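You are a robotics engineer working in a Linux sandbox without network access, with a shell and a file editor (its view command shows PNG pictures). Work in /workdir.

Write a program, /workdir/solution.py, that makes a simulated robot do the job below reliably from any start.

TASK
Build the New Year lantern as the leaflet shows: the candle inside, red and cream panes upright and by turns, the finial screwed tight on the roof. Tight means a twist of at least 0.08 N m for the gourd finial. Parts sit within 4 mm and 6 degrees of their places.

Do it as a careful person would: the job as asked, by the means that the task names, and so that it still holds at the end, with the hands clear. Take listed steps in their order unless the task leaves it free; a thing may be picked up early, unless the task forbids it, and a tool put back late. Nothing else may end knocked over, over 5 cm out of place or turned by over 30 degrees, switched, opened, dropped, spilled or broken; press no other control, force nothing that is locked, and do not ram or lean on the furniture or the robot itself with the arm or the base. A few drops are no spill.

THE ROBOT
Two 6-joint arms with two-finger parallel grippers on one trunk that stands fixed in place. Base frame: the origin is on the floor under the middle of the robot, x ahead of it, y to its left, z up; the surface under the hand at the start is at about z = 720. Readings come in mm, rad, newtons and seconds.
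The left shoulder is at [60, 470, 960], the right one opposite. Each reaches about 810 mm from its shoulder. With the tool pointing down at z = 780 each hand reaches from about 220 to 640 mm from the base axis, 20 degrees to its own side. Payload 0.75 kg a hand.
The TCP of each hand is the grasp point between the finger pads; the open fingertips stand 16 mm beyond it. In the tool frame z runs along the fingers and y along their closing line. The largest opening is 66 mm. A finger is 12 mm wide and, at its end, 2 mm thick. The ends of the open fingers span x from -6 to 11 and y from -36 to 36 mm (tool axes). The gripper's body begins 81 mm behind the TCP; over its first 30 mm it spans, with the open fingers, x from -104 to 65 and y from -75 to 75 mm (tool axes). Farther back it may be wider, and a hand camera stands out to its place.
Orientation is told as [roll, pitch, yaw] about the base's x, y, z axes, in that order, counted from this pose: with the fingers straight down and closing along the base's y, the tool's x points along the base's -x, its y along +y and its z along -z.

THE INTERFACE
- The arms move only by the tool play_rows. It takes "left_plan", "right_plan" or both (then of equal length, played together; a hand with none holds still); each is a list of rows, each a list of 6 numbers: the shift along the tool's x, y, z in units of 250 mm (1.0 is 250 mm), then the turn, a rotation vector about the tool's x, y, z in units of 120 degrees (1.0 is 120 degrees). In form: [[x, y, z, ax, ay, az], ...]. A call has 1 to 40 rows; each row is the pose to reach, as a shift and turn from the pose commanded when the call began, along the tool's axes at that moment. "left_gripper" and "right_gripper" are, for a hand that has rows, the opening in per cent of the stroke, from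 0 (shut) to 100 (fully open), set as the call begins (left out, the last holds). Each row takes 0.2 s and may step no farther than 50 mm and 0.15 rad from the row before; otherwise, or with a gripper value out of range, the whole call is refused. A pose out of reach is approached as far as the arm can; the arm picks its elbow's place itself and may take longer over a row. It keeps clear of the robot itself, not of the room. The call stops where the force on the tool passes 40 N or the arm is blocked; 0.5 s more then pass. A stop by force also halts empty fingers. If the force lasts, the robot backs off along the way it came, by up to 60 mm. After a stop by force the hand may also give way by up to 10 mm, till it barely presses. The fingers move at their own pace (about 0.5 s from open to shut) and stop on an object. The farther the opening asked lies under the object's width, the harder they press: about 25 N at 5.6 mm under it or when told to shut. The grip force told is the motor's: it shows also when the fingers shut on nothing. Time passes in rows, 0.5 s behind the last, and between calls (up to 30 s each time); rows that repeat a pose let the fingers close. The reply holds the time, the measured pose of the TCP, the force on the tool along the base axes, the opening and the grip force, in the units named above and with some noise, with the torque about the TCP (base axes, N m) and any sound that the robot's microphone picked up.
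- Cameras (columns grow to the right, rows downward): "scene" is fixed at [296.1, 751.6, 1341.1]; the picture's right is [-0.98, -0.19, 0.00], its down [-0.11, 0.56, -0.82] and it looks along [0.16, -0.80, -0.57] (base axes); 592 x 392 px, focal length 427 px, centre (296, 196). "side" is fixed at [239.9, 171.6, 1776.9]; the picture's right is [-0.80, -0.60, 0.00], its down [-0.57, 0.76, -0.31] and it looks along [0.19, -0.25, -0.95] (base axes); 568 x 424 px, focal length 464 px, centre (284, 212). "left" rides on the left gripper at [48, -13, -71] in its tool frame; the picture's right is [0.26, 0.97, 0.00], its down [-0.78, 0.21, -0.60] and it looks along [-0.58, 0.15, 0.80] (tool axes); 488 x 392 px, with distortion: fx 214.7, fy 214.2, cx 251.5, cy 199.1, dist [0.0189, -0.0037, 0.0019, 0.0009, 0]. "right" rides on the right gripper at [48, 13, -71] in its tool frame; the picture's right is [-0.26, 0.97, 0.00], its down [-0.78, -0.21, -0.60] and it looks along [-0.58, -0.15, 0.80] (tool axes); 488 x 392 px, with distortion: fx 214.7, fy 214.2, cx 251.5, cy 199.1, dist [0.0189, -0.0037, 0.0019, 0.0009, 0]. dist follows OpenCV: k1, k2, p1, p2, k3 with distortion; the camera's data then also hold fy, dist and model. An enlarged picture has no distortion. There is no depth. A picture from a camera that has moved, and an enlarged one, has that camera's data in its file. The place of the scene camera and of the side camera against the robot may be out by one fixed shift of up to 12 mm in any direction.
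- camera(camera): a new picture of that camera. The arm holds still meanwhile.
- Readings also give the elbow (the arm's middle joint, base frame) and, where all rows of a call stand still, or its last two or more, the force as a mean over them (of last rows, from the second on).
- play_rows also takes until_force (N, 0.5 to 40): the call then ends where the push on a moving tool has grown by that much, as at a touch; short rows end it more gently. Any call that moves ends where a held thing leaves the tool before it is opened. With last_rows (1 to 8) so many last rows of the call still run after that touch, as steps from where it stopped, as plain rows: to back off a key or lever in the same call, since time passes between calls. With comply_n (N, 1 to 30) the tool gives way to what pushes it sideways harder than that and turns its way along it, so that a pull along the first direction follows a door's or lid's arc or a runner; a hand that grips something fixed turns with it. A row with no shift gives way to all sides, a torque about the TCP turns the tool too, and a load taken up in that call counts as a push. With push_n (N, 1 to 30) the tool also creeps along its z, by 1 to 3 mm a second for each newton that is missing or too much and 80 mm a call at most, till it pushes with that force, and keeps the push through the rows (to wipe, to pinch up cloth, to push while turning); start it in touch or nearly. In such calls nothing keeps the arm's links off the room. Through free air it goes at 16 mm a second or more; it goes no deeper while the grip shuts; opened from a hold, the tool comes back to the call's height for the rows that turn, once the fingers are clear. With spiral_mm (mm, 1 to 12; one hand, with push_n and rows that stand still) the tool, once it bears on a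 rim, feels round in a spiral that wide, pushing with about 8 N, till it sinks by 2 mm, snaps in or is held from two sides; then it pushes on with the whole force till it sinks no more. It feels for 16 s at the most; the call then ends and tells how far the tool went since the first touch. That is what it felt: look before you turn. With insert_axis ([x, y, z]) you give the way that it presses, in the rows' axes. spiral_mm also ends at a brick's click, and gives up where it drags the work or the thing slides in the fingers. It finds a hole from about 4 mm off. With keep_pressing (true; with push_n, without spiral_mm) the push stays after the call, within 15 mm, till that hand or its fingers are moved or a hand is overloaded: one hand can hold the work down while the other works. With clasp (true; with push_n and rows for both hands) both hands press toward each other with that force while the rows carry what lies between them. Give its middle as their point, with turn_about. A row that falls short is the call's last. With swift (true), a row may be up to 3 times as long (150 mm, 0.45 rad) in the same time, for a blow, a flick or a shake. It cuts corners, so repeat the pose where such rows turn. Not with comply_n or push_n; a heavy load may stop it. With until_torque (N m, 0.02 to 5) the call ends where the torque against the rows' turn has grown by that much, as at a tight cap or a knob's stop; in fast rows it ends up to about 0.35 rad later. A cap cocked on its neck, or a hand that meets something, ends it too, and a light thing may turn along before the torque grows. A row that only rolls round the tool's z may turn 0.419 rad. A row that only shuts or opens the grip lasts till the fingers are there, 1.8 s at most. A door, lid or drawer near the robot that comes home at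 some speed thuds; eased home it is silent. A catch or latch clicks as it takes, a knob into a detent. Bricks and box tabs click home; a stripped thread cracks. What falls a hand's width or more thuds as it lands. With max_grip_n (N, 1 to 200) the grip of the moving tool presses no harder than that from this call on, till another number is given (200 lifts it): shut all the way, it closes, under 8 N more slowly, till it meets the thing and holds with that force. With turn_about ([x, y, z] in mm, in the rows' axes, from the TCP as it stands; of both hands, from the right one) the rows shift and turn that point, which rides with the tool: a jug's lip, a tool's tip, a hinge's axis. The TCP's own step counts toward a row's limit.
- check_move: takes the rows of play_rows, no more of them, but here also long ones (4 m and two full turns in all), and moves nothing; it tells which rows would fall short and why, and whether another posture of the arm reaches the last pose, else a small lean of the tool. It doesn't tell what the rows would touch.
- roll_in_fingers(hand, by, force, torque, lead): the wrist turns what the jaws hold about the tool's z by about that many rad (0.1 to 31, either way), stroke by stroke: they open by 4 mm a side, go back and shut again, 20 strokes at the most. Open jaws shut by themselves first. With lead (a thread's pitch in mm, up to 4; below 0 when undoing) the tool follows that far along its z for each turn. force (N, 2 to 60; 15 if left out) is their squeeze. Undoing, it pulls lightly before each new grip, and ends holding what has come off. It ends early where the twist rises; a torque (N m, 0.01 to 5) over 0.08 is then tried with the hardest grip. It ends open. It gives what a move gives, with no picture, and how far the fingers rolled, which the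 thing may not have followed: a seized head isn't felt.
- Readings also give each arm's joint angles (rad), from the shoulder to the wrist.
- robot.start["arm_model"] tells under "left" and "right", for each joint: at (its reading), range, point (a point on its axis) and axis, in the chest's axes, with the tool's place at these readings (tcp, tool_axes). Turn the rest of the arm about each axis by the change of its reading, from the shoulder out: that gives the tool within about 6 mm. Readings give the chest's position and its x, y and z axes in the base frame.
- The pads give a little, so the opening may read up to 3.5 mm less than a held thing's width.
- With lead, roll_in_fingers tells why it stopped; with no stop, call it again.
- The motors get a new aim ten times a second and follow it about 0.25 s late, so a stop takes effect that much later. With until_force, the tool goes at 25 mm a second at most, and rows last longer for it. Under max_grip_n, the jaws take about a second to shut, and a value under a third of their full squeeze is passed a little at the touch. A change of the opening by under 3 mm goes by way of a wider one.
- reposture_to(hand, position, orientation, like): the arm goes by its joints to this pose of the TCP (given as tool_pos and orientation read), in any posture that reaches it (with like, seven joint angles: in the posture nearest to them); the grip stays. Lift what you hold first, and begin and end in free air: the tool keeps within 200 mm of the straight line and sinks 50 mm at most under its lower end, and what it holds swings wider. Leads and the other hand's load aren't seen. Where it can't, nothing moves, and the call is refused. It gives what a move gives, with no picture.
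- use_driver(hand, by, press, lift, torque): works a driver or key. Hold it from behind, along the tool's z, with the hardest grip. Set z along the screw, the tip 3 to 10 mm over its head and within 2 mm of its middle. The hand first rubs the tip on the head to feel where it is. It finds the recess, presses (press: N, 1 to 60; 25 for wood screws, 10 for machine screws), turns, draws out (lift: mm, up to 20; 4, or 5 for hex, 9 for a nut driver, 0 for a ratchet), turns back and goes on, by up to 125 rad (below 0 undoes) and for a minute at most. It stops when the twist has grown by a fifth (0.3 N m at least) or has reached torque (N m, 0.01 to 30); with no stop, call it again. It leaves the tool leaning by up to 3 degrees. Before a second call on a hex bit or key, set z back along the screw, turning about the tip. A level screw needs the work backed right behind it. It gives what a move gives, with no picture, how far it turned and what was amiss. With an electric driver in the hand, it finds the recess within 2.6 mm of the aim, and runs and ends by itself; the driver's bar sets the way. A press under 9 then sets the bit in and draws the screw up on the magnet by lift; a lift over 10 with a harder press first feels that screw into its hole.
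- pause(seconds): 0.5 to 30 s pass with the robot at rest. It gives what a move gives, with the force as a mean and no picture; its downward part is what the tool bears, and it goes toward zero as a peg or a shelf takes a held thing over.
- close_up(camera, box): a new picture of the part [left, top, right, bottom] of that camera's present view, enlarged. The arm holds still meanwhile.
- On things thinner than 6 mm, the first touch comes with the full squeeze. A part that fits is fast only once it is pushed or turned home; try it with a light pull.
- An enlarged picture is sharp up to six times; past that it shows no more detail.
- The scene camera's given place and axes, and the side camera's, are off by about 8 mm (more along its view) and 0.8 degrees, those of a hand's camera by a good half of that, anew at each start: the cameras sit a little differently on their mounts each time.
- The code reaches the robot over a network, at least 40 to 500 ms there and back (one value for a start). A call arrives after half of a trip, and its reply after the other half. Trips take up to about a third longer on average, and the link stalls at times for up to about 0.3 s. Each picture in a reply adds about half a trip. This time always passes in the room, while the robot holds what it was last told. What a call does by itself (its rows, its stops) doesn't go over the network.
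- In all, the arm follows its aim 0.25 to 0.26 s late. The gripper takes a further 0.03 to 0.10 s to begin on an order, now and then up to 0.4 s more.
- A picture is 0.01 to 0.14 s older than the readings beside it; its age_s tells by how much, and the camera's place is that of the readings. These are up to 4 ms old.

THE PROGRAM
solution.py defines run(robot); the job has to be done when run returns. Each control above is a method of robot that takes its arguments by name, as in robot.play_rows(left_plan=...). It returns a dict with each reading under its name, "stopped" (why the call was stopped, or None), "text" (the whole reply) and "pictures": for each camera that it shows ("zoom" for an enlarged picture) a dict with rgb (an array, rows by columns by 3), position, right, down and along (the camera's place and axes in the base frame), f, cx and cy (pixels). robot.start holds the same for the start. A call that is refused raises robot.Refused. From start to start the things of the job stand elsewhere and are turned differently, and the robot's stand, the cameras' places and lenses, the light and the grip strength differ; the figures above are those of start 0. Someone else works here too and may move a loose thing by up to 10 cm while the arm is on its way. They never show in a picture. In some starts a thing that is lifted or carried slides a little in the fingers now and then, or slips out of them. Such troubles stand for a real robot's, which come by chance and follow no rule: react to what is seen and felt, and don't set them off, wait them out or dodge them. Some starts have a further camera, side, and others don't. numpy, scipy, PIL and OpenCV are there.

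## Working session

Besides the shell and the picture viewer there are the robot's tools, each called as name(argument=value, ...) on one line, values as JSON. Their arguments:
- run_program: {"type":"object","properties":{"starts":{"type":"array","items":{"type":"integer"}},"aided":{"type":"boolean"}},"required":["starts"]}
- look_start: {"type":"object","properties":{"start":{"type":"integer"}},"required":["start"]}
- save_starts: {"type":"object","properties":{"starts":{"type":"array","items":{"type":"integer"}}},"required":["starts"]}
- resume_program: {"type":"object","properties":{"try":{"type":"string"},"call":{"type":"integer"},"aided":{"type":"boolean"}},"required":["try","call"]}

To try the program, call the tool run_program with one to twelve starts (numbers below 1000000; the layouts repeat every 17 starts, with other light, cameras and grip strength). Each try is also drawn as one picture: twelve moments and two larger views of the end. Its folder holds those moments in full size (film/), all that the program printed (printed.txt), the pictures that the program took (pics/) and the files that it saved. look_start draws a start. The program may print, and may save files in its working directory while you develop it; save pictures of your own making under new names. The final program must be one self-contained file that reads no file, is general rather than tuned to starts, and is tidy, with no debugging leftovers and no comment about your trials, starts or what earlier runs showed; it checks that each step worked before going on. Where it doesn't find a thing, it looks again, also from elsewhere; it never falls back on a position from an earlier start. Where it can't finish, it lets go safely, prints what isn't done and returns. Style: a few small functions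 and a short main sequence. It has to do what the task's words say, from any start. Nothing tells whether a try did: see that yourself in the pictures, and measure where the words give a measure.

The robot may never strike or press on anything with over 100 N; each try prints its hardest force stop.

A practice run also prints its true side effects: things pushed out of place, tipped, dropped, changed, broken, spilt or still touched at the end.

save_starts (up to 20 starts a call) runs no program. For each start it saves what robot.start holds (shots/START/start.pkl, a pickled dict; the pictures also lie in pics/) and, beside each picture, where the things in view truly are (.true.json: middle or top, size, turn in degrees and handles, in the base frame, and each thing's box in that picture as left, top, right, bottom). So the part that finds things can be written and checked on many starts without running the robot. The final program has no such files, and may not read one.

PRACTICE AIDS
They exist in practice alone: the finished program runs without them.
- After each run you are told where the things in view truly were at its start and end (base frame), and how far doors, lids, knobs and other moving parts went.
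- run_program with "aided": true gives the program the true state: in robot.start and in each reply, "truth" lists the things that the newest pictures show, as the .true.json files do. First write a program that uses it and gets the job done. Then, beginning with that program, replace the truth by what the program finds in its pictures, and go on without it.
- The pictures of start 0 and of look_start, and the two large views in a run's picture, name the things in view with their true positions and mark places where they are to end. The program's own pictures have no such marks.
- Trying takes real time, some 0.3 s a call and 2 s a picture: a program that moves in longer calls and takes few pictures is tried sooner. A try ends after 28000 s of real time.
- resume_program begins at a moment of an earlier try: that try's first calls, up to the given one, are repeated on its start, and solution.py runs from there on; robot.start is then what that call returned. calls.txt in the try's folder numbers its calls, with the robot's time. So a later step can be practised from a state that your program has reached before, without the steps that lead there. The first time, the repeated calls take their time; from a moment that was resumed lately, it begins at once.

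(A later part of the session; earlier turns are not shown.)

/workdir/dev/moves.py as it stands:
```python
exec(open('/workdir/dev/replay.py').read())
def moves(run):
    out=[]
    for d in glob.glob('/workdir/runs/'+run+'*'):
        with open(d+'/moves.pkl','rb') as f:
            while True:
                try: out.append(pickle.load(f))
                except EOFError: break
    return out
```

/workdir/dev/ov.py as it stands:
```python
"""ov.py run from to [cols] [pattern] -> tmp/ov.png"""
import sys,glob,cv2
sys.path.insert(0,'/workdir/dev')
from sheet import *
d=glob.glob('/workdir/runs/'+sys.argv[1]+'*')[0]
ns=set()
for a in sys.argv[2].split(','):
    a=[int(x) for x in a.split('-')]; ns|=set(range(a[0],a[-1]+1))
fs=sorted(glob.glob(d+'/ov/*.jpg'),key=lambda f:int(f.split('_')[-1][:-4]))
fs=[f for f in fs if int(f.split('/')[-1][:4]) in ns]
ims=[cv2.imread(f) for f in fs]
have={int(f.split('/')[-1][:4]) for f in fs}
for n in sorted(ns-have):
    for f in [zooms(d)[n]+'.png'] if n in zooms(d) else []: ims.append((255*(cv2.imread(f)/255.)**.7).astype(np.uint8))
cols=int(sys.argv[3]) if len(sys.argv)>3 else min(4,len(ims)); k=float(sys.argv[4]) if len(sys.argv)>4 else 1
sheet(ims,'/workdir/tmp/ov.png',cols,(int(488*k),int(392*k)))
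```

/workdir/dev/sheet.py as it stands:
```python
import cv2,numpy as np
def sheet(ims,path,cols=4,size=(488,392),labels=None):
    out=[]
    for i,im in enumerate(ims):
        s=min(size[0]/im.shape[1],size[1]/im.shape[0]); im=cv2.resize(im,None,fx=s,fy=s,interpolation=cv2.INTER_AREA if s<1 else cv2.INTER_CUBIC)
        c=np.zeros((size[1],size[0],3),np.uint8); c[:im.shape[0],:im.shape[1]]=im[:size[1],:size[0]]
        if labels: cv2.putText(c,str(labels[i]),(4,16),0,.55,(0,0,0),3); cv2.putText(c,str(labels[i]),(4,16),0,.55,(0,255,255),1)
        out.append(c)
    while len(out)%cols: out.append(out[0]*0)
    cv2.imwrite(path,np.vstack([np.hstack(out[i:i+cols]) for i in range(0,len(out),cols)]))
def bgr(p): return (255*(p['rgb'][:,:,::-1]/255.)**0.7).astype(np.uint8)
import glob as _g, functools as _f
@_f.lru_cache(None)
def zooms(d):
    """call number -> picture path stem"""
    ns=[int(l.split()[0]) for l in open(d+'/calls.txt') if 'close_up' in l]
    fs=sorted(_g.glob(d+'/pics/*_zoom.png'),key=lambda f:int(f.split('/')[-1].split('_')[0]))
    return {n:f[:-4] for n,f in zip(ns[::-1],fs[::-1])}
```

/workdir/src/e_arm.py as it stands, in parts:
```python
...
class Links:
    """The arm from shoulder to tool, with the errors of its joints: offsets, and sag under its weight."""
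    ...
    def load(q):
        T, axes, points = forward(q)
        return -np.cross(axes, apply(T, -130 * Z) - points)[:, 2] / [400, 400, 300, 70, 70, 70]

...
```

View /workdir/tmp/ov.png

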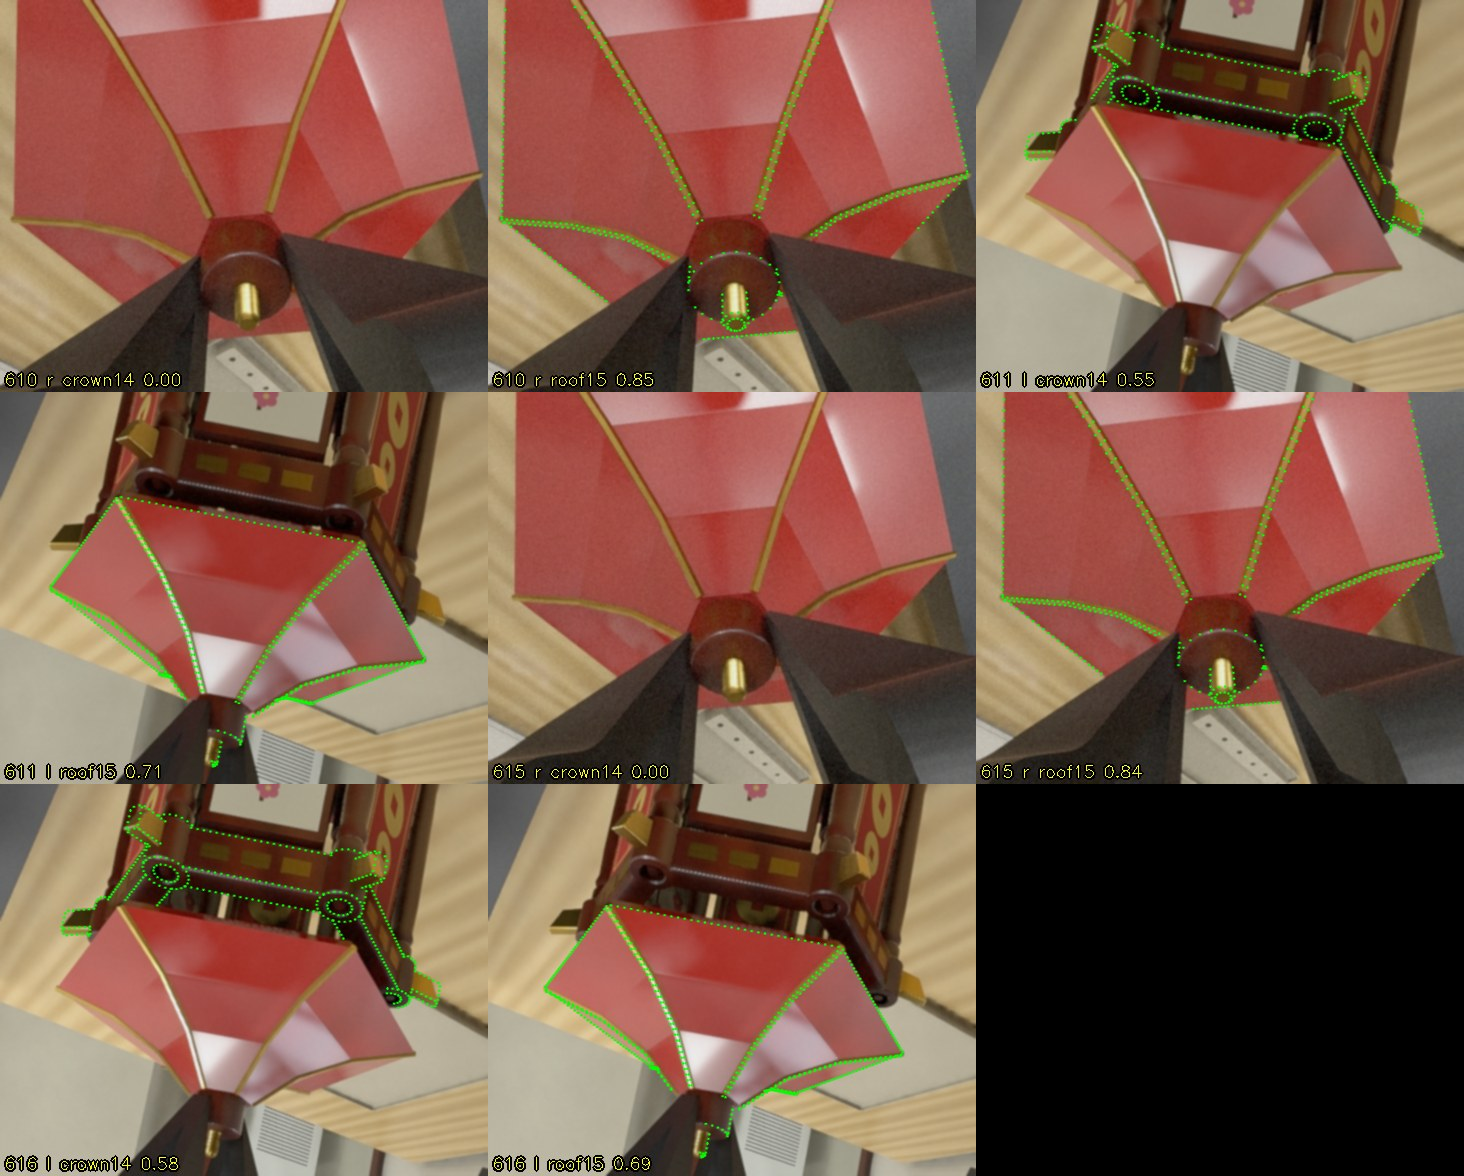

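```bash
cd /workdir; cat > tmp/an1.py <<'EOF'
exec(open('/workdir/dev/moves.py').read())
np.set_printoptions(precision=1,suppress=True,linewidth=220)
M=moves('012')
print(len(M))
for side in 'right','left':
    print(side)
    for m in M:
        if m['side']!=side: continue
        by=(m['path'][-1]-m['q0'])*1e3; miss=(m['q1']-m['path'][-1])*1e3
        lastdir=np.sign(m['path'][-1]-m['path'][max(-4,-len(m['path']))])
        L=Links.load(m['path'][-1])
        print('%3d %3d %d %-5s'%(m['n'],len(m['path']),m['free'],str(m['held'])[:5]),' '.join('%6.0f:%5.1f'%(b,x) for b,x in zip(by,miss)),'| sag',m['sag'][1:3]*1e3,'play',m['play'][1:3]*1e3,'L',L[1:3].round(2)*10)
EOF
python3 tmp/an1.py
```

```text
139
right
363  21 1 None    -641:  2.7    945: -7.9   -819:  5.8     11:  2.3    473:  1.1  -1145:  4.7 | sag [21.4  6.3] play [16.2  9.3] L [10.5  8.8]
365   8 1 None      -4:  1.3     85: -0.6     35:  5.7     -8: -2.1   -127: -5.4     -3:  4.4 | sag [19.9  7.8] play [17.7 10.8] L [10.5  8.2]
367   2 1 None       1:  1.3      3:  2.9    -10: -3.9     -0: -0.2      7:  0.3      1:  2.2 | sag [19.7  9.3] play [17.9  9.3] L [10.5  8.2]
370   8 1 red p      0:  1.3    -76: -2.0    -51:  2.0      3:  0.8    126: -3.9     -5: -1.4 | sag [20.6  8.2] play [17.1  8.1] L [10.5  8.9]
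372  43 1 red p    579: -0.3    315:  7.5   -969: -8.7     47:  2.7    691:  1.0   2656: -1.7 | sag [20.   8.8] play [16.5  8.7] L [13.   9.8]
376   2 1 red p      0:  1.2      2: -2.6      5: 17.0     -4: -2.4      3: -5.7      3:  2.4 | sag [21.5  7.3] play [15.   7.2] L [13.1  9.8]
377   2 1 red p     -1:  0.7      3: -1.0    -17:  6.6      2: -0.2      6:  0.3     -2:  1.1 | sag [20.7  8.8] play [15.7  5.7] L [13.1  9.8]
378   2 1 red p     -1:  0.2      1:  9.1     -7:-21.4      0:  0.5     -0:  8.2     -1:  1.7 | sag [20.4 10.3] play [16.   7.2] L [13.1  9.8]
379   2 1 red p     -0:  0.2     -9:  5.5     21: -4.6     -1: -1.7     -8: -2.0     -2:  0.3 | sag [21.9  8.8] play [14.5  5.7] L [13.1  9.8]
380  20 1 red p      0:  0.6     16: -5.4    396: -1.3      2:  4.3   -411:  1.9     -5:  0.9 | sag [23.4  7.4] play [16.   7.1] L [13.1  9.6]
381   3 1 red p     -0:  1.7     13:  0.4     15: -0.6     -4: -0.6    -24:  4.4     -1: -0.3 | sag [21.9  7. ] play [17.5  7.5] L [13.1  9.6]
384   2 1 red p     -1:  1.3     -0:  0.3      1:  2.4     -1: -0.0     -5:  1.4     -3:  2.5 | sag [22.   6.8] play [17.4  7.7] L [13.1  9.6]
385   2 1 red p     -1:  0.3     -0: -0.6     -2:  0.1      0: -2.4     -1: -4.6     -2:  0.1 | sag [22.   7.5] play [17.4  7. ] L [13.1  9.6]
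386   2 1 red p     -0:  0.2      1: -0.1     -0: -0.4      2:  2.6      5: -2.1     -0:  0.6 | sag [22.   7.5] play [17.4  7. ] L [13.1  9.6]
389   6 0 red p      0:  0.6     12: -4.9     18:  7.5     -3: -2.4    -27: -5.0     -2:  0.6 | sag [22.   7.5] play [17.5  7. ] L [13.1  9.5]
390   5 0 red p     -0:  0.1     16: -6.0      5: -0.6      3:  1.9    -19:  1.5     -1: -0.8 | sag [22.   7.5] play [17.5  7. ] L [13.   9.4]
392   7 1 None      -0:  0.0    -41: -8.5    -62:  3.6     -0:  1.2    103: -2.0      2: -1.4 | sag [22.   7.5] play [17.5  7. ] L [13.   9.7]
394  43 1 None    -771:  0.4   -402: -9.8    730:  3.0    -34: -1.3   -355:  1.8  -2852:  5.4 | sag [20.5  8.6] play [16.   8.1] L [9.7 8.6]
397   8 1 None      -0: -0.9     89: -2.1     44:  1.0     -7:  1.0   -139: -0.3      6: -3.7 | sag [19.   9.5] play [17.5  7.2] L [9.7 7.9]
399   2 1 None       3: -1.6      6:  0.3     -7:  0.1      0: -0.8      2:  2.4      5: -5.4 | sag [18.3  9.8] play [18.1  6.9] L [9.7 7.9]
401   2 1 None       3:  0.2      3: -0.3     -5:  0.8      2:  0.7     -2: -4.0      5: -2.8 | sag [18.4  9.9] play [18.   6.9] L [9.7 7.9]
404   8 1 red p      0: -1.4    -83:  0.1    -51: -4.0      3:  1.3    134:  0.9     -5: -5.5 | sag [18.4 10.1] play [18.1  7.2] L [9.7 8.7]
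406  20 1 red p    907:  1.7     48: -0.1   -520:  0.0     32:  0.9    529:  0.4    897:  0.2 | sag [18.4  8.9] play [18.1  6. ] L [11.   9.9]
409   2 1 red p     -1: -0.7      5:  3.0     11: -4.3     -1: -0.3    -14:  0.7      1: -0.0 | sag [18.4  8.9] play [18.2  6. ] L [11.   9.9]
410  21 1 red p      1:  1.4    108:  1.0    276: -2.0      1:  0.2   -384: -0.6     -0: -2.2 | sag [19.3  7.6] play [17.3  7.3] L [10.9  8.9]
411   3 1 red p     -2: -0.1     11:  1.3     12: -2.1     -0:  0.3    -22: -0.1      2:  0.8 | sag [19.6  7. ] play [17.   7.9] L [10.9  8.8]
414   6 0 red p     -1: -0.1     20:  0.7      9: -0.2     -1: -0.8    -28: -0.6      0:  0.9 | sag [19.9  6.4] play [16.6  8.5] L [11.   8.7]
415   5 0 red p      0: -1.4     15: -3.8     11: -6.9      1: -0.0    -25:  8.6     -1: -2.5 | sag [19.9  6.4] play [16.6  8.5] L [11.   8.5]
417   8 1 None       0:  0.0    -61:  0.2    -54: -1.7      0: -0.8    115:  2.8      0: -1.9 | sag [19.9  6.4] play [16.6  8.5] L [11.   9.1]
419  34 1 None   -1137:  2.9     99: -5.8   -109:  4.7      5: -1.5     76: -1.0  -1148:  2.3 | sag [20.   5.9] play [16.6  8. ] L [11.5  9. ]
421   8 1 None      -0:  1.3     52:  5.1     72: -3.1     -0: -1.7   -136:  0.8     10: -1.8 | sag [18.5  7.3] play [18.1  6.6] L [11.4  8.5]
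424   8 1 red p      0:  1.0    -67: -1.2    -51:  4.5      0: -0.9    118: -2.3      0:  1.2 | sag [20.   6.4] play [16.6  7.5] L [11.4  9. ]
426  34 1 red p    887:  4.2   -185:  2.1   -156: -1.3     12: -2.1    275:  0.7   1937:  2.5 | sag [19.7  7.8] play [16.3  8.9] L [10.9  9.9]
429   2 1 red p     -2: -0.1      6: -1.6      6:  0.1     -4: -1.7     -8:  1.5      0: -2.3 | sag [20.3  7.4] play [16.9  9.3] L [10.9  9.9]
430  21 1 red p      0:  2.2    116:  1.2    269: -1.2      2: -2.5   -385:  3.8      1:  6.5 | sag [19.8  7.4] play [17.4  9.2] L [10.9  8.9]
431   3 1 red p     -2:  0.7     11: -5.8     12: -4.7      2: -2.1    -27:  0.9     -7:  7.4 | sag [20.2  7. ] play [17.   9.6] L [10.9  8.8]
432   2 1 red p     -1: -1.1      6: -5.9      5: -1.6      2: -2.0     -1: -7.6     -7: -1.2 | sag [18.7  5.6] play [18.5 11. ] L [10.9  8.8]
433   2 1 red p      1: -1.3      6: -6.0      2: -1.7      2: -1.6      8: -0.1      1: -1.8 | sag [17.2  5.1] play [20.  11.5] L [10.9  8.8]
434   2 1 red p      1: -0.5      6: -6.0      2: -1.7      2: -1.5      0: -0.1      2:  0.9 | sag [15.7  4.6] play [21.5 12. ] L [10.9  8.8]
435   2 1 red p      1: -2.2      6: -6.2      2: -0.7      2: -0.2      0: -3.4     -1: -1.3 | sag [14.2  4.1] play [23.  12.5] L [10.9  8.8]
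436   2 1 red p      2: -1.6      6: -5.1      1: -2.3      0: -2.9      3:  2.2      1:  1.4 | sag [12.7  3.9] play [24.5 12.7] L [10.9  8.8]
437   2 1 red p      2: -2.3      5: -4.9      2: -1.7      3: -0.6     -2: -1.6     -1: -3.2 | sag [11.2  3.2] play [26.  13.4] L [10.9  8.8]
438   2 1 red p      2: -0.7      5: -4.6      2: -2.1      1: -3.6      2: -0.4      3:  3.7 | sag [9.7 2.7] play [27.5 13.9] L [10.9  8.8]
439   2 1 red p      1: -0.5      5: -4.4      2: -2.4      4: -3.6      0: -0.3     -4:  1.9 | sag [8.3 2.1] play [28.9 14.5] L [10.9  8.8]
440   2 1 red p      1: -0.4      4: -4.3      2: -3.0      4: -3.6      0:  0.2     -2:  3.9 | sag [7.  1.4] play [30.2 15.3] L [10.9  8.8]
441   2 1 red p      0: -1.4      4: -4.3      3:  4.7      4: -2.2     -0: -3.7     -4:  1.4 | sag [5.7 0.5] play [31.5 16.1] L [10.9  8.8]
444   6 0 red p      3: -4.1     19: -2.4      9: -5.0     -6: -2.1    -28: -5.1      3:  0.9 | sag [4.4 1.9] play [32.8 14.7] L [10.9  8.6]
445   6 0 red p      4: -3.8     18: -0.5     15: -8.1      2: -4.6    -21: -3.1     -1:  2.9 | sag [4.4 1.9] play [32.8 14.7] L [10.9  8.5]
447   8 1 None       0:  1.5    -66: -4.2    -56:  5.5      0: -1.1    122: -1.5     -0:  4.7 | sag [4.4 1.9] play [32.8 14.7] L [10.9  9.1]
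449  21 1 None    -619: -0.1     80: 38.5    -66: -5.5    207: -0.5    -98: -0.1  -1761:  1.8 | sag [3.2 3.4] play [31.5 16.2] L [11.5  9.2]
451   5 1 None      -1: -1.1     23: 31.1     64:  9.8     21:  0.6   -137: -0.5    -48: -0.8 | sag [4.7 1.9] play [30.  14.7] L [11.4  8.7]
452   4 1 None       1:  0.1    -31:  1.3    -10:  0.7     -1:  1.1      1: -1.8      1: -3.2 | sag [6.2 3.4] play [28.5 13.2] L [11.4  8.7]
455   8 1 None       0:  0.4    -69:  0.4    -47: -5.4    -16: -1.1    114:  3.7     29:  4.6 | sag [6.6 3.6] play [28.9 13.5] L [11.4  9.2]
456   2 1 None       1: -0.4     -6:  5.0     15:  4.6      5:  0.6    -11: -6.3     -4: -1.7 | sag [6.7 2.1] play [29. 12.] L [11.4  9.2]
458   7 1 None       7:  1.7     38: 28.5     88:  3.5     15: -1.0   -164:  0.3    -39:  2.2 | sag [8.2 3.5] play [30.5 10.6] L [11.2  8.6]
459   4 1 None      -2: -0.8    -29: -0.5     -4: -0.0      1: -0.4     -0:  0.7     -2: -4.2 | sag [9.7 4.5] play [29.   9.5] L [11.2  8.6]
462   8 1 cream      0:  1.1    -74: -4.0    -48:  3.7    -19: -2.3    119: -2.9     31:  5.0 | sag [9.6 4.5] play [28.9  9.5] L [11.2  9.2]
464  35 1 cream    882:  2.0     -6: 26.6   -438: -1.6   -313:  0.1    434:  1.4   2057:  1.0 | sag [8.4 5.7] play [27.7 10.6] L [11.9 10.3]
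467   3 1 cream     -0:  0.2    -27: -0.6     19:  8.9     -6: -0.7    -21: -5.0      4:  0.7 | sag [9.9 5.2] play [26.2 10.1] L [11.9 10.3]
468  20 1 cream      0:  0.5    100: 21.6    270:  1.5    -20: -7.3   -370:  0.6     55:  8.1 | sag [9.7 6.7] play [26.   8.6] L [11.9  9.4]
469   3 1 cream     -0:  0.8    -11:  1.9      9: -3.0      5: -2.6    -22:  2.6     -4:  0.0 | sag [11.2  7.1] play [24.5  8.2] L [11.9  9.4]
472   6 0 cream     -3:  1.0     16: 14.0     13: -4.2      2:  1.4    -32:  3.9      3:  2.8 | sag [11.8  6.2] play [25.1  9.1] L [11.9  9.2]
473   3 0 cream     -1:  1.8      1: -1.4     14: -9.4     -4: -1.5    -28:  6.7      2: -2.4 | sag [11.8  6.2] play [25.1  9.1] L [11.9  9.1]
475   8 1 None       0:  1.0    -59:  0.7    -54:  0.6     11: -2.2    112: -4.4    -20:  6.3 | sag [11.8  6.2] play [25.1  9.1] L [11.9  9.6]
477  35 1 None   -1152:  1.6   -264: 12.3    449:  1.2    131: -1.8    -72:  1.5  -2261:  5.0 | sag [12.   6.4] play [25.3  9.2] L [9.3 8.5]
479   7 1 None      -4: -0.3     74:  4.8     44:  5.0      6: -1.6   -141: -1.6     -7:  0.6 | sag [13.5  6.8] play [23.8  8.9] L [9.3 7.8]
481   2 1 None       2: -0.3     -1: -3.4     -8:  3.8      2:  1.9      1: -4.6      1: -3.6 | sag [14.9  8.3] play [22.3  7.4] L [9.3 7.8]
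484   8 1 cream      0: -0.0    -87:  1.6    -51: -4.8      1:  2.0    138:  5.1     -1: -3.4 | sag [13.9  9.4] play [21.3  8.5] L [9.3 8.6]
486  31 1 cream    892:  3.2    328:  8.5   -955:  9.2     13:  0.3    694: -8.9    896:  6.2 | sag [14.4  7.9] play [21.8  7. ] L [12.4  9.9]
489   2 1 cream     -3:  0.5     -7: -0.9      5:  8.7     -3: -0.3     -9: -9.8     -5:  3.5 | sag [15.9  9.4] play [20.3  8.5] L [12.4  9.9]
490  20 1 cream     -0:  1.3     67:  8.6    311: -3.6      0: -0.2   -377: -0.7     -4:  2.2 | sag [15.6 10.9] play [20.  7.] L [12.4  9.4]
491   2 1 cream     -1:  0.1      1:  2.8     15: -1.2      0: -1.6    -21: -0.1     -2:  1.6 | sag [17.1  9.9] play [18.5  8.1] L [12.4  9.3]
494   2 1 cream     -1:  0.4      0:  2.7     -4:  1.7      3: -2.3      2: -6.5     -3:  2.9 | sag [17.9  9.5] play [17.7  8.5] L [12.4  9.3]
497   5 0 cream     -1:  0.7     15: -1.3      6:  1.1      4: -2.3    -21:  0.7     -4:  4.5 | sag [17.9 10. ] play [17.7  9. ] L [12.4  9.2]
498   5 0 cream     -1: -1.3     14: -5.3     10: -3.7      2: -5.4    -25:  3.3     -5:  4.0 | sag [17.9 10. ] play [17.7  9. ] L [12.4  9.1]
500   8 1 None       0: -0.0    -49: -2.0    -58: -0.7      0: -2.9    107:  2.2     -0:  0.6 | sag [17.9 10. ] play [17.7  9. ] L [12.4  9.5]
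502  24 1 None    -714: -3.1   -162:  5.9    326: -8.0    -12:  0.2   -196:  3.1   -711: -3.0 | sag [17.3  9.8] play [17.1  8.8] L [11.1  9. ]
504   8 1 None       2:  1.9     56: -1.7     67:  0.4     -1:  0.0   -145:  0.9      1:  2.0 | sag [18.8  8.3] play [15.6 10.3] L [11.   8.5]
507   8 1 cream      0:  1.5    -71:  1.4    -51: -0.7      1: -1.7    123:  1.7     -3:  1.0 | sag [18.3  8.4] play [16.1 10.2] L [11.   9.1]
509  30 1 cream    832:  4.9   -229: -3.4   -111:  3.7     18: -0.8    389: -0.6   -219:  0.2 | sag [18.7  8.2] play [16.5 10. ] L [10.   9.9]
512   2 1 cream     -3:  2.0     11: -2.5     -1: -4.8     -1: -1.7     -5: -2.2      1:  3.4 | sag [17.7  9.3] play [15.5  8.9] L [10.   9.8]
513   2 1 cream     -2: -0.5      3: -2.7      5:  4.9      2:  1.6      2: -1.7     -3: -0.3 | sag [17.   7.9] play [16.3  7.4] L [10.   9.8]
514  21 1 cream      1:  0.8    131: -2.4    261:  3.4     -2:  0.5   -393: -3.2      4:  4.7 | sag [16.1  9.4] play [17.1  6. ] L [10.   8.6]
515   3 1 cream     -1:  0.6     16:  2.8      7: -0.5      0: -0.8    -21:  1.0     -5:  2.7 | sag [15.4 10.4] play [17.8  4.9] L [10.   8.5]
518   2 1 cream     -1:  1.5     -0:  3.8     -5: -2.0      2: -0.7     -0: -1.5     -3:  1.6 | sag [16.3 10.2] play [16.9  5.1] L [10.   8.5]
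521   2 1 cream     -1:  1.5     -0:  4.7     -4: -3.7      2: -1.6      2:  3.3     -2:  1.7 | sag [16.3  9.6] play [16.9  4.5] L [10.   8.5]
524   2 1 cream     -1:  1.8     -0:  4.1     -4: -2.0      3: -1.6     -1: -3.7     -2:  2.7 | sag [16.3  8.5] play [16.9  3.4] L [10.   8.5]
525   2 1 cream     -2:  0.2     -4:  2.0      2: -0.5      2:  0.2      4:  1.0     -3: -2.9 | sag [16.3  7.9] play [16.9  2.8] L [10.   8.5]
528   2 1 cream     -1:  0.5      2:  1.5     -6:  0.9      3:  0.2      1:  0.2     -0: -0.8 | sag [16.9  7.8] play [17.5  2.9] L [10.   8.5]
531   2 1 cream     -1:  0.3      2:  2.0     -7:  1.1      1:  0.5      1:  1.5     -1:  0.7 | sag [17.3  8. ] play [17.1  3.2] L [10.   8.5]
532   2 1 cream     -0: -0.2     -2: -1.2     -1: -0.7     -0: -0.2     -2: -1.5     -1: -0.6 | sag [17.9  8.4] play [16.5  3.5] L [10.   8.5]
535   6 0 cream     -0:  0.2     24: -0.0      7: -4.8      3:  0.5    -29:  3.2     -1: -3.5 | sag [17.5  8.1] play [16.1  3.3] L [10.   8.4]
536   6 0 cream     -0:  0.4     17: -5.8     15: -4.4     -1: -1.6    -31:  1.6      4:  4.3 | sag [17.5  8.1] play [16.1  3.3] L [10.   8.2]
538   7 1 None       0:  1.0    -65: -0.9    -51:  5.0      0: -1.2    116:  0.8     -1:  1.6 | sag [17.5  8.1] play [16.1  3.3] L [10.   8.8]
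540  27 1 None      65: 16.6  -1220: -1.8    853: -6.6    -92:-24.8   -472:  4.6   1657: 28.9 | sag [17.2  9.6] play [15.8  4.8] L [ 3.4 11.6]
560  36 1 None    -979:  1.3   1681: -1.1  -1390:  1.8    109: -0.3    289:  1.4   -141: -2.5 | sag [16.7  8.1] play [15.3  6.3] L [13.4  9.8]
562  15 1 None      14:  0.1   -674:  1.0    626: -3.9     -6: -2.0   -131: -0.8     12:  2.4 | sag [16.4  8.7] play [15.6  6.8] L [ 9.5 10.4]
565  16 1 None     -12:  0.2    712:  1.4   -716:  3.3     10: -0.9    361: -0.8    -40:  4.0 | sag [16.7  7.5] play [15.9  8. ] L [13.4  9.6]
567   8 1 None      -0:  0.7     63:  1.8     28:  2.6     -0: -0.5    -97: -1.8     -3: -0.5 | sag [17.1  8.5] play [15.5  9. ] L [13.4  9.2]
570   8 1 roof       0:  0.1    -67:  7.8    -34: -0.4      0:  0.3    101: -3.4     -0: -0.8 | sag [17.6  9.3] play [15.   8.2] L [13.4  9.6]
572  31 1 roof     872:  1.0   -428: -1.5    266:  4.5     14: -1.0    161: -2.1   -135: -2.5 | sag [19.1  9.1] play [16.5  8.1] L [11.3 10. ]
575   3 1 roof      -3:  0.6     12:  0.6     17: -2.7      0:  0.9    -33:  3.7      0: -1.4 | sag [18.7 10.5] play [16.   6.8] L [11.3  9.9]
578   2 1 roof      -2:  0.9      2:  1.0     -1: -3.4     -2:  0.7     -4:  3.9      1:  2.1 | sag [18.8  9.7] play [15.9  7.6] L [11.3  9.9]
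581   2 1 roof      -2:  1.1      2:  0.4     -1: -2.4     -1: -1.1     -4:  1.2     -4:  3.1 | sag [19.1  8.7] play [15.6  6.5] L [11.3  9.9]
584   2 1 roof      -2:  1.1      2: -0.9     -1: -1.3     -0: -2.1     -3: -2.9     -4:  2.5 | sag [19.2  7.9] play [15.4  5.8] L [11.3  9.9]
587   6 0 roof      -3:  1.2     10:  0.3     25: -2.6      1:  0.2    -33:  4.4     -5:  2.5 | sag [19.   7.6] play [15.7  5.4] L [11.3  9.8]
588   5 0 roof      -1:  0.2      6: -7.8     19: -8.0     -0:  0.7    -27: -0.6     -3:  1.1 | sag [19.   7.6] play [15.7  5.4] L [11.3  9.8]
589   5 1 roof      -0:  0.5    -12:  1.8    -52:  8.0     -1: -3.2     80: -1.5     -0:  1.5 | sag [19.   7.6] play [15.7  5.4] L [11.3  9.9]
592   2 1 roof      -1:  0.1     -1:  1.4     19:  5.6      2:  1.1    -37: -9.0      1:  1.7 | sag [19.5  9.1] play [16.2  6.9] L [11.3  9.9]
595   5 0 roof      -1:  0.6      9: -1.7     16: -0.8      0: -1.1    -25:  5.0     -4:  1.3 | sag [20.  10.6] play [16.7  5.4] L [11.3  9.8]
596   5 0 roof      -1: -1.6      8: -5.5     17:-11.8      1:  1.9    -27:  4.0     -2: -1.2 | sag [20.  10.6] play [16.7  5.4] L [11.3  9.8]
597   5 1 roof       1:  1.7    -15:  0.2    -48: -1.4     -2: -3.7     76:  3.0      2: -0.2 | sag [20.  10.6] play [16.7  5.4] L [11.3 10. ]
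600   3 1 roof      -2: -0.3     -0:  1.3     30: -5.3      2:  2.0    -44:  1.0     -0: -1.5 | sag [20.  10.2] play [16.7  5. ] L [11.2  9.9]
603   6 0 roof      -1: -0.2      9: -1.1     28: -0.5     -2: -3.2    -36:  1.6     -1: -1.0 | sag [20.   8.7] play [16.7  6.5] L [11.2  9.8]
604   5 0 roof       0: -0.3      8: -5.9     16:-10.5      3:  1.1    -24:  3.0      1:  0.2 | sag [20.   8.7] play [16.7  6.5] L [11.2  9.8]
605   5 1 roof       0:  0.7    -15:  0.5    -49:  3.0     -1:  1.3     77:  0.6      1: -0.7 | sag [20.   8.7] play [16.7  6.5] L [11.2 10. ]
608   3 1 roof      -2: -0.1     -0:  1.1     25: -2.3     -2: -1.1    -41:  1.0      0: -1.2 | sag [20.2  9.5] play [16.9  7.4] L [11.2  9.9]
611   6 0 roof      -1:  0.1      9:  2.5     24: -4.6      1:  0.1    -36:  4.5      1:  1.3 | sag [20.2  8.9] play [16.9  8.1] L [11.2  9.9]
612   4 0 roof      -0:  0.3      4: -7.9     20: -7.5     -0:  0.9    -27:  2.5     -2: -0.0 | sag [20.2  8.9] play [16.9  8.1] L [11.2  9.8]
613   5 1 roof      -0:  0.7    -13:  0.4    -51: -2.3     -1: -1.4     77:  3.7      1: -0.8 | sag [20.2  8.9] play [16.9  8.1] L [11.2 10. ]
left
341  19 1 None     695: -2.4   -872:  0.2    662: -1.1    373:  1.3     87:  3.6   -917: -4.1 | sag [21.3  5.9] play [17.9  5.6] L [ 6. 11.]
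344  15 1 None    -135:  1.0    672:  0.2   -297: -2.0     26:  2.0   -379:  2.7    -66: -5.4 | sag [21.4  5.5] play [18.   5.9] L [10.1  9.7]
346  10 1 None      -6:  1.5    117: -0.4     53: -0.8     17: -1.7   -167: -2.1    -18:  0.1 | sag [21.4  4.9] play [17.9  5.3] L [10.2  8.7]
349   8 1 post       1:  0.5    -89:  1.1    -48:  1.9    -13: -4.5    136: -0.7     15:  6.2 | sag [21.3  4.7] play [18.   5.6] L [10.2  9.5]
351  13 1 post    -548:  0.1    125: -3.9   -212:  4.5     27:  6.4     96:  5.1    -46: -7.0 | sag [21.6  5.3] play [18.4  6.2] L [11.3  9.9]
354   3 1 post      -1:  0.7     13:  0.5     21: -1.4     -6: -0.6    -48:  1.0      2:  1.5 | sag [20.4  6.6] play [19.5  7.5] L [11.3  9.8]
357   6 0 post      -0:  0.5     18: -0.4     15:  3.9     -1: -3.2    -32: -2.6     -1:  7.2 | sag [20.6  6.2] play [19.4  7.9] L [11.3  9.6]
358   5 0 post      -1: -0.9     21: -6.0      8:  1.0      7:  1.8    -29: -1.0    -12:  1.1 | sag [20.6  6.2] play [19.4  7.9] L [11.3  9.5]
360   9 1 None       1:  0.6    -83:  1.0    -65: -5.4    -12:  1.5    147:  5.1     15:  2.2 | sag [20.6  6.2] play [19.4  7.9] L [11.3 10.2]
362  13 1 None     -67:  1.9   -574:  0.4    472:  0.3    -28:  1.9    -88:  0.2     88: -0.7 | sag [20.9  4.7] play [19.7  6.4] L [ 7.6 11. ]
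541  22 1 None     822: -0.1    990:  3.6   -678: -0.3   -122:  0.6    -47:  1.8    235: -0.5 | sag [21.   4.8] play [19.8  6.3] L [12.8  9.1]
543   6 1 None       0: -0.9     65:  2.5     -3: -3.3    -16: -0.9    -66: -2.3     18:  2.8 | sag [22.   4.7] play [18.7  6.2] L [12.8  8.7]
546   8 1 crown      1:  1.5    -93:  2.3     -0:  0.9     16: -1.7     92:  1.8    -18:  2.8 | sag [22.8  3.7] play [18.   5.3] L [12.8  9.2]
548  30 1 crown   -854: -1.0   -198: -5.1   -114: 10.2    -61:  1.3    314: -7.0    204: -4.0 | sag [23.5  4. ] play [18.7  5.5] L [12.8 10.5]
551   3 1 crown      1: -0.9     17: -1.7      6: -2.2     -8:  4.1    -19:  5.0     12: -5.5 | sag [22.   5.5] play [17.2  4. ] L [12.8 10.4]
554   6 0 crown      0: -0.4     15:  1.2     19: -4.1    -10:  0.3    -32:  4.4     12: -4.4 | sag [21.5  4.8] play [17.7  4.7] L [12.8 10.3]
555   6 0 crown      0: -0.0     13: -0.4     20: -5.5     -5:  0.8    -34:  5.2     11:  2.4 | sag [21.5  4.8] play [17.7  4.7] L [12.8 10.2]
557   6 1 None       0:  1.2    -39: -2.3    -51:  5.0     12: -2.6     88: -5.4    -19:  0.6 | sag [21.5  4.8] play [17.7  4.7] L [12.8 10.5]
559  23 1 None      17:  4.6  -1028:  1.6    982: -3.5    215: -2.2   -425: -3.0   -479:  5.4 | sag [20.8  6.3] play [17.   6.2] L [ 6.1 11.5]
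```

```bash
cd /workdir; sed -n 141,190p runs/012_start0/log.txt | cut -c1-200; python3 dev/ov.py 012 428-429,443-444,449 4 0.9
```

```text
[419 531 1308] FIT red pane10
[419 531 1308]   plan r red pane10 cost 0.63 tilt 0 q [ 0.07  0.74  1.35  0.    1.13 -1.52]
[420 540 1326]   travel r [ 514. -437.  884.] err [-1.   1.1 -1.3] [ 0.1  0.1 -0. ] q [ 0.07  0.67  1.3  -0.02  1.27 -1.61] cpu 0.2
[421 540 1328]     measure r red pane10 score 0.58 amount 337 f 606 moved [ 0.8 -0.8  0.9] [-0.2 -0.8 -0.5] sd [1.7 1.4 1.3] [1.3 1.3 1.1]
[422 543 1334]      move r 8 by [  -0.   52.   72.   -0. -136.   10.] miss [ 1.3  5.1 -3.1 -1.7  0.8 -1.8]
[423 543 1337]     measure r red pane10 score 0.58 amount 551 f 447 moved [-0.4 -0.6 -0.6] [-0.4  0.2 -0. ] sd [0.5 0.9 0.8] [0.4 0.2 0.2]
[423 543 1337]    steer r red pane10 True before [-0.3 -0.4  1.5] [-0.2  0.1 -0.2] after [0.9 0.7 1.4] [-0.1 -0.2 -0.3]
[423 543 1337]   steered True
[424 545 1341]   grip r 0 width 4.1 force 25.2 moved [-1.1 -0.6 -0.5] [-0.  -0.1  0. ]
[425 548 1350]      move r 8 by [  0. -67. -51.   0. 118.   0.] miss [ 1.  -1.2  4.5 -0.9 -2.3  1.2]
[426 548 1352]     measure r red pane10 score 0.64 amount 319 f 423 moved [1.  1.1 1.6] [ 0.1 -0.5 -0.1] sd [0.8 4.4 1.6] [2.3 0.4 0.7]
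[426 548 1352]   lifted red pane10 True pad in thing [ -0.1   -0.96 104.57] lean 3.5
[427 556 1379]   travel r [ 310. -110. 1014.] err [0.5 1.4 0.5] [ 0.1  0.1 -0.1] q [ 0.96  0.47  1.17 -0.01  1.53  0.33] cpu 0.1
[428 556 1381]     measure r base0 score 0.80 amount 568 f 404 moved [-0.6 -0.1 -0.2] [-0.   0.1 -0. ] sd [1.  0.9 1. ] [0.2 0.2 0.2]
[428 556 1381]     measure r red pane10 score 0.70 amount 339 f 404 moved [-0.7  0.1  0.6] [0.2 0.3 0.1] sd [1.  5.8 2.2] [3.  0.5 0.8]
[429 556 1383]     measure l base0 score 0.68 amount 1238 f 326 moved [ 0.1 -0.2 -0.3] [-0.  0. -0.] sd [0.2 0.7 0.7] [0.1 0.1 0.1]
[429 556 1383]     measure l red pane10 score 0.75 amount 922 f 326 moved [ 1.  -0.1 -1. ] [-0.1  0.  -0. ] sd [1.1 0.6 1.1] [0.3 0.2 0.3]
[430 559 1388]      move r 2 by [-2.  6.  6. -4. -8.  0.] miss [-0.1 -1.6  0.1 -1.7  1.5 -2.3]
[430 559 1388]    steer r base0 True before [ 0.7 -0.1  0.7] [ 0.  -0.1  0.1] after [ 0.7 -0.1  0.7] [ 0.  -0.1  0.1]
[430 559 1388]   steered True
[432 566 1413]      move r 3 by [ -2.  11.  12.   2. -27.  -7.] miss [ 0.7 -5.8 -4.7 -2.1  0.9  7.4]
[433 567 1419]      move r 2 by [-1.  6.  5.  2. -1. -7.] miss [-1.1 -5.9 -1.6 -2.  -7.6 -1.2]
[434 568 1425]      move r 2 by [1. 6. 2. 2. 8. 1.] miss [-1.3 -6.  -1.7 -1.6 -0.1 -1.8]
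[435 570 1432]      move r 2 by [1. 6. 2. 2. 0. 2.] miss [-0.5 -6.  -1.7 -1.5 -0.1  0.9]
[436 571 1439]      move r 2 by [ 1.  6.  2.  2.  0. -1.] miss [-2.2 -6.2 -0.7 -0.2 -3.4 -1.3]
[437 573 1447]      move r 2 by [2. 6. 1. 0. 3. 1.] miss [-1.6 -5.1 -2.3 -2.9  2.2  1.4]
[438 574 1455]      move r 2 by [ 2.  5.  2.  3. -2. -1.] miss [-2.3 -4.9 -1.7 -0.6 -1.6 -3.2]
[439 576 1462]      move r 2 by [2. 5. 2. 1. 2. 3.] miss [-0.7 -4.6 -2.1 -3.6 -0.4  3.7]
[440 577 1468]      move r 2 by [ 1.  5.  2.  4.  0. -4.] miss [-0.5 -4.4 -2.4 -3.6 -0.3  1.9]
[441 579 1474]      move r 2 by [ 1.  4.  2.  4.  0. -2.] miss [-0.4 -4.3 -3.  -3.6  0.2  3.9]
[442 580 1482]      move r 2 by [ 0.  4.  3.  4. -0. -4.] miss [-1.4 -4.3  4.7 -2.2 -3.7  1.4]
[443 580 1484]     measure r base0 score 0.83 amount 179 f 452 moved [ 0.3  0.3 -0. ] [-0. -0. -0.] sd [0.6 0.6 0.7] [0.2 0.2 0.2]
[443 580 1484]     measure r red pane10 score 0.59 amount 292 f 452 moved [-0.6 -0.1  0.3] [-0.2  0.3  0.1] sd [0.3 0.4 0.6] [0.2 0.2 0.3]
[444 580 1488]     measure l base0 score 0.75 amount 1206 f 491 moved [-0.   0.1  0.1] [-0.  0.  0.] sd [0.2 0.7 0.7] [0.1 0.1 0.1]
[444 580 1488]     measure l red pane10 score 0.55 amount 822 f 491 moved [-0.8 -0.7 -0.8] [-0.3  0.1 -0.1] sd [1.1 0.4 0.8] [0.2 0.2 0.2]
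[444 580 1488]    steer r base0 True before [1.2 0.4 0.6] [ 0.2 -0.  -0.1] after [ 0.2 -1.  -0.3] [-0.1  0.3 -0.2]
[444 580 1488]   steered True
[445 583 1499]      move r 6 by [  3.  19.   9.  -6. -28.   3.] miss [-4.1 -2.4 -5.  -2.1 -5.1  0.9]
[446 586 1509]      move r 6 by [  4.  18.  15.   2. -21.  -1.] miss [-3.8 -0.5 -8.1 -4.6 -3.1  2.9]
[446 586 1509]   pressed True [0.6 5.6 0.8] [ 0.7  0.1 -0.2] force [3.5, 0.0, 7.6]
[447 587 1515]   grip r 22 width 21.8 force 0.2 moved [3.  1.5 0.8] [ 0.   0.5 -0.2]
[448 590 1520]      move r 8 by [  0. -66. -56.   0. 122.  -0.] miss [ 1.5 -4.2  5.5 -1.1 -1.5  4.7]
[449 590 1521]     measure l base0 score 0.74 amount 1208 f 518 moved [-0.1  0.   0.1] [ 0.  0. -0.] sd [0.3 0.7 0.7] [0.1 0.1 0.2]
[449 590 1521]     measure l red pane10 score 0.81 amount 870 f 518 moved [-1.1 -0.3  0.4] [ 0.1  0.9 -0.1] sd [1.3 0.7 1.3] [1.5 1.5 0.7]
[449 590 1521] FITTED red pane10 at [ 307.51 -112.02  801.28] in host [ -0.32 -60.24  19.3 ] off 0.5 lean 0.9
[449 590 1521]       TRUE red lantern pane [306.0, -116.0, 802.0] yaw -151.0 tilt 1 [740.0, 864.0]
[449 590 1521]       TRUE lantern base [277.0, -63.0, 739.0] yaw -90.0 tilt 0 [720.0, 758.0]
[449 590 1521] STATE saved 449
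[449 590 1521] FIT cream pane13
[449 590 1521]   plan r cream pane13 cost 0.80 tilt 12 q [ 0.35  0.71  1.4   0.22  0.95 -1.35]
```

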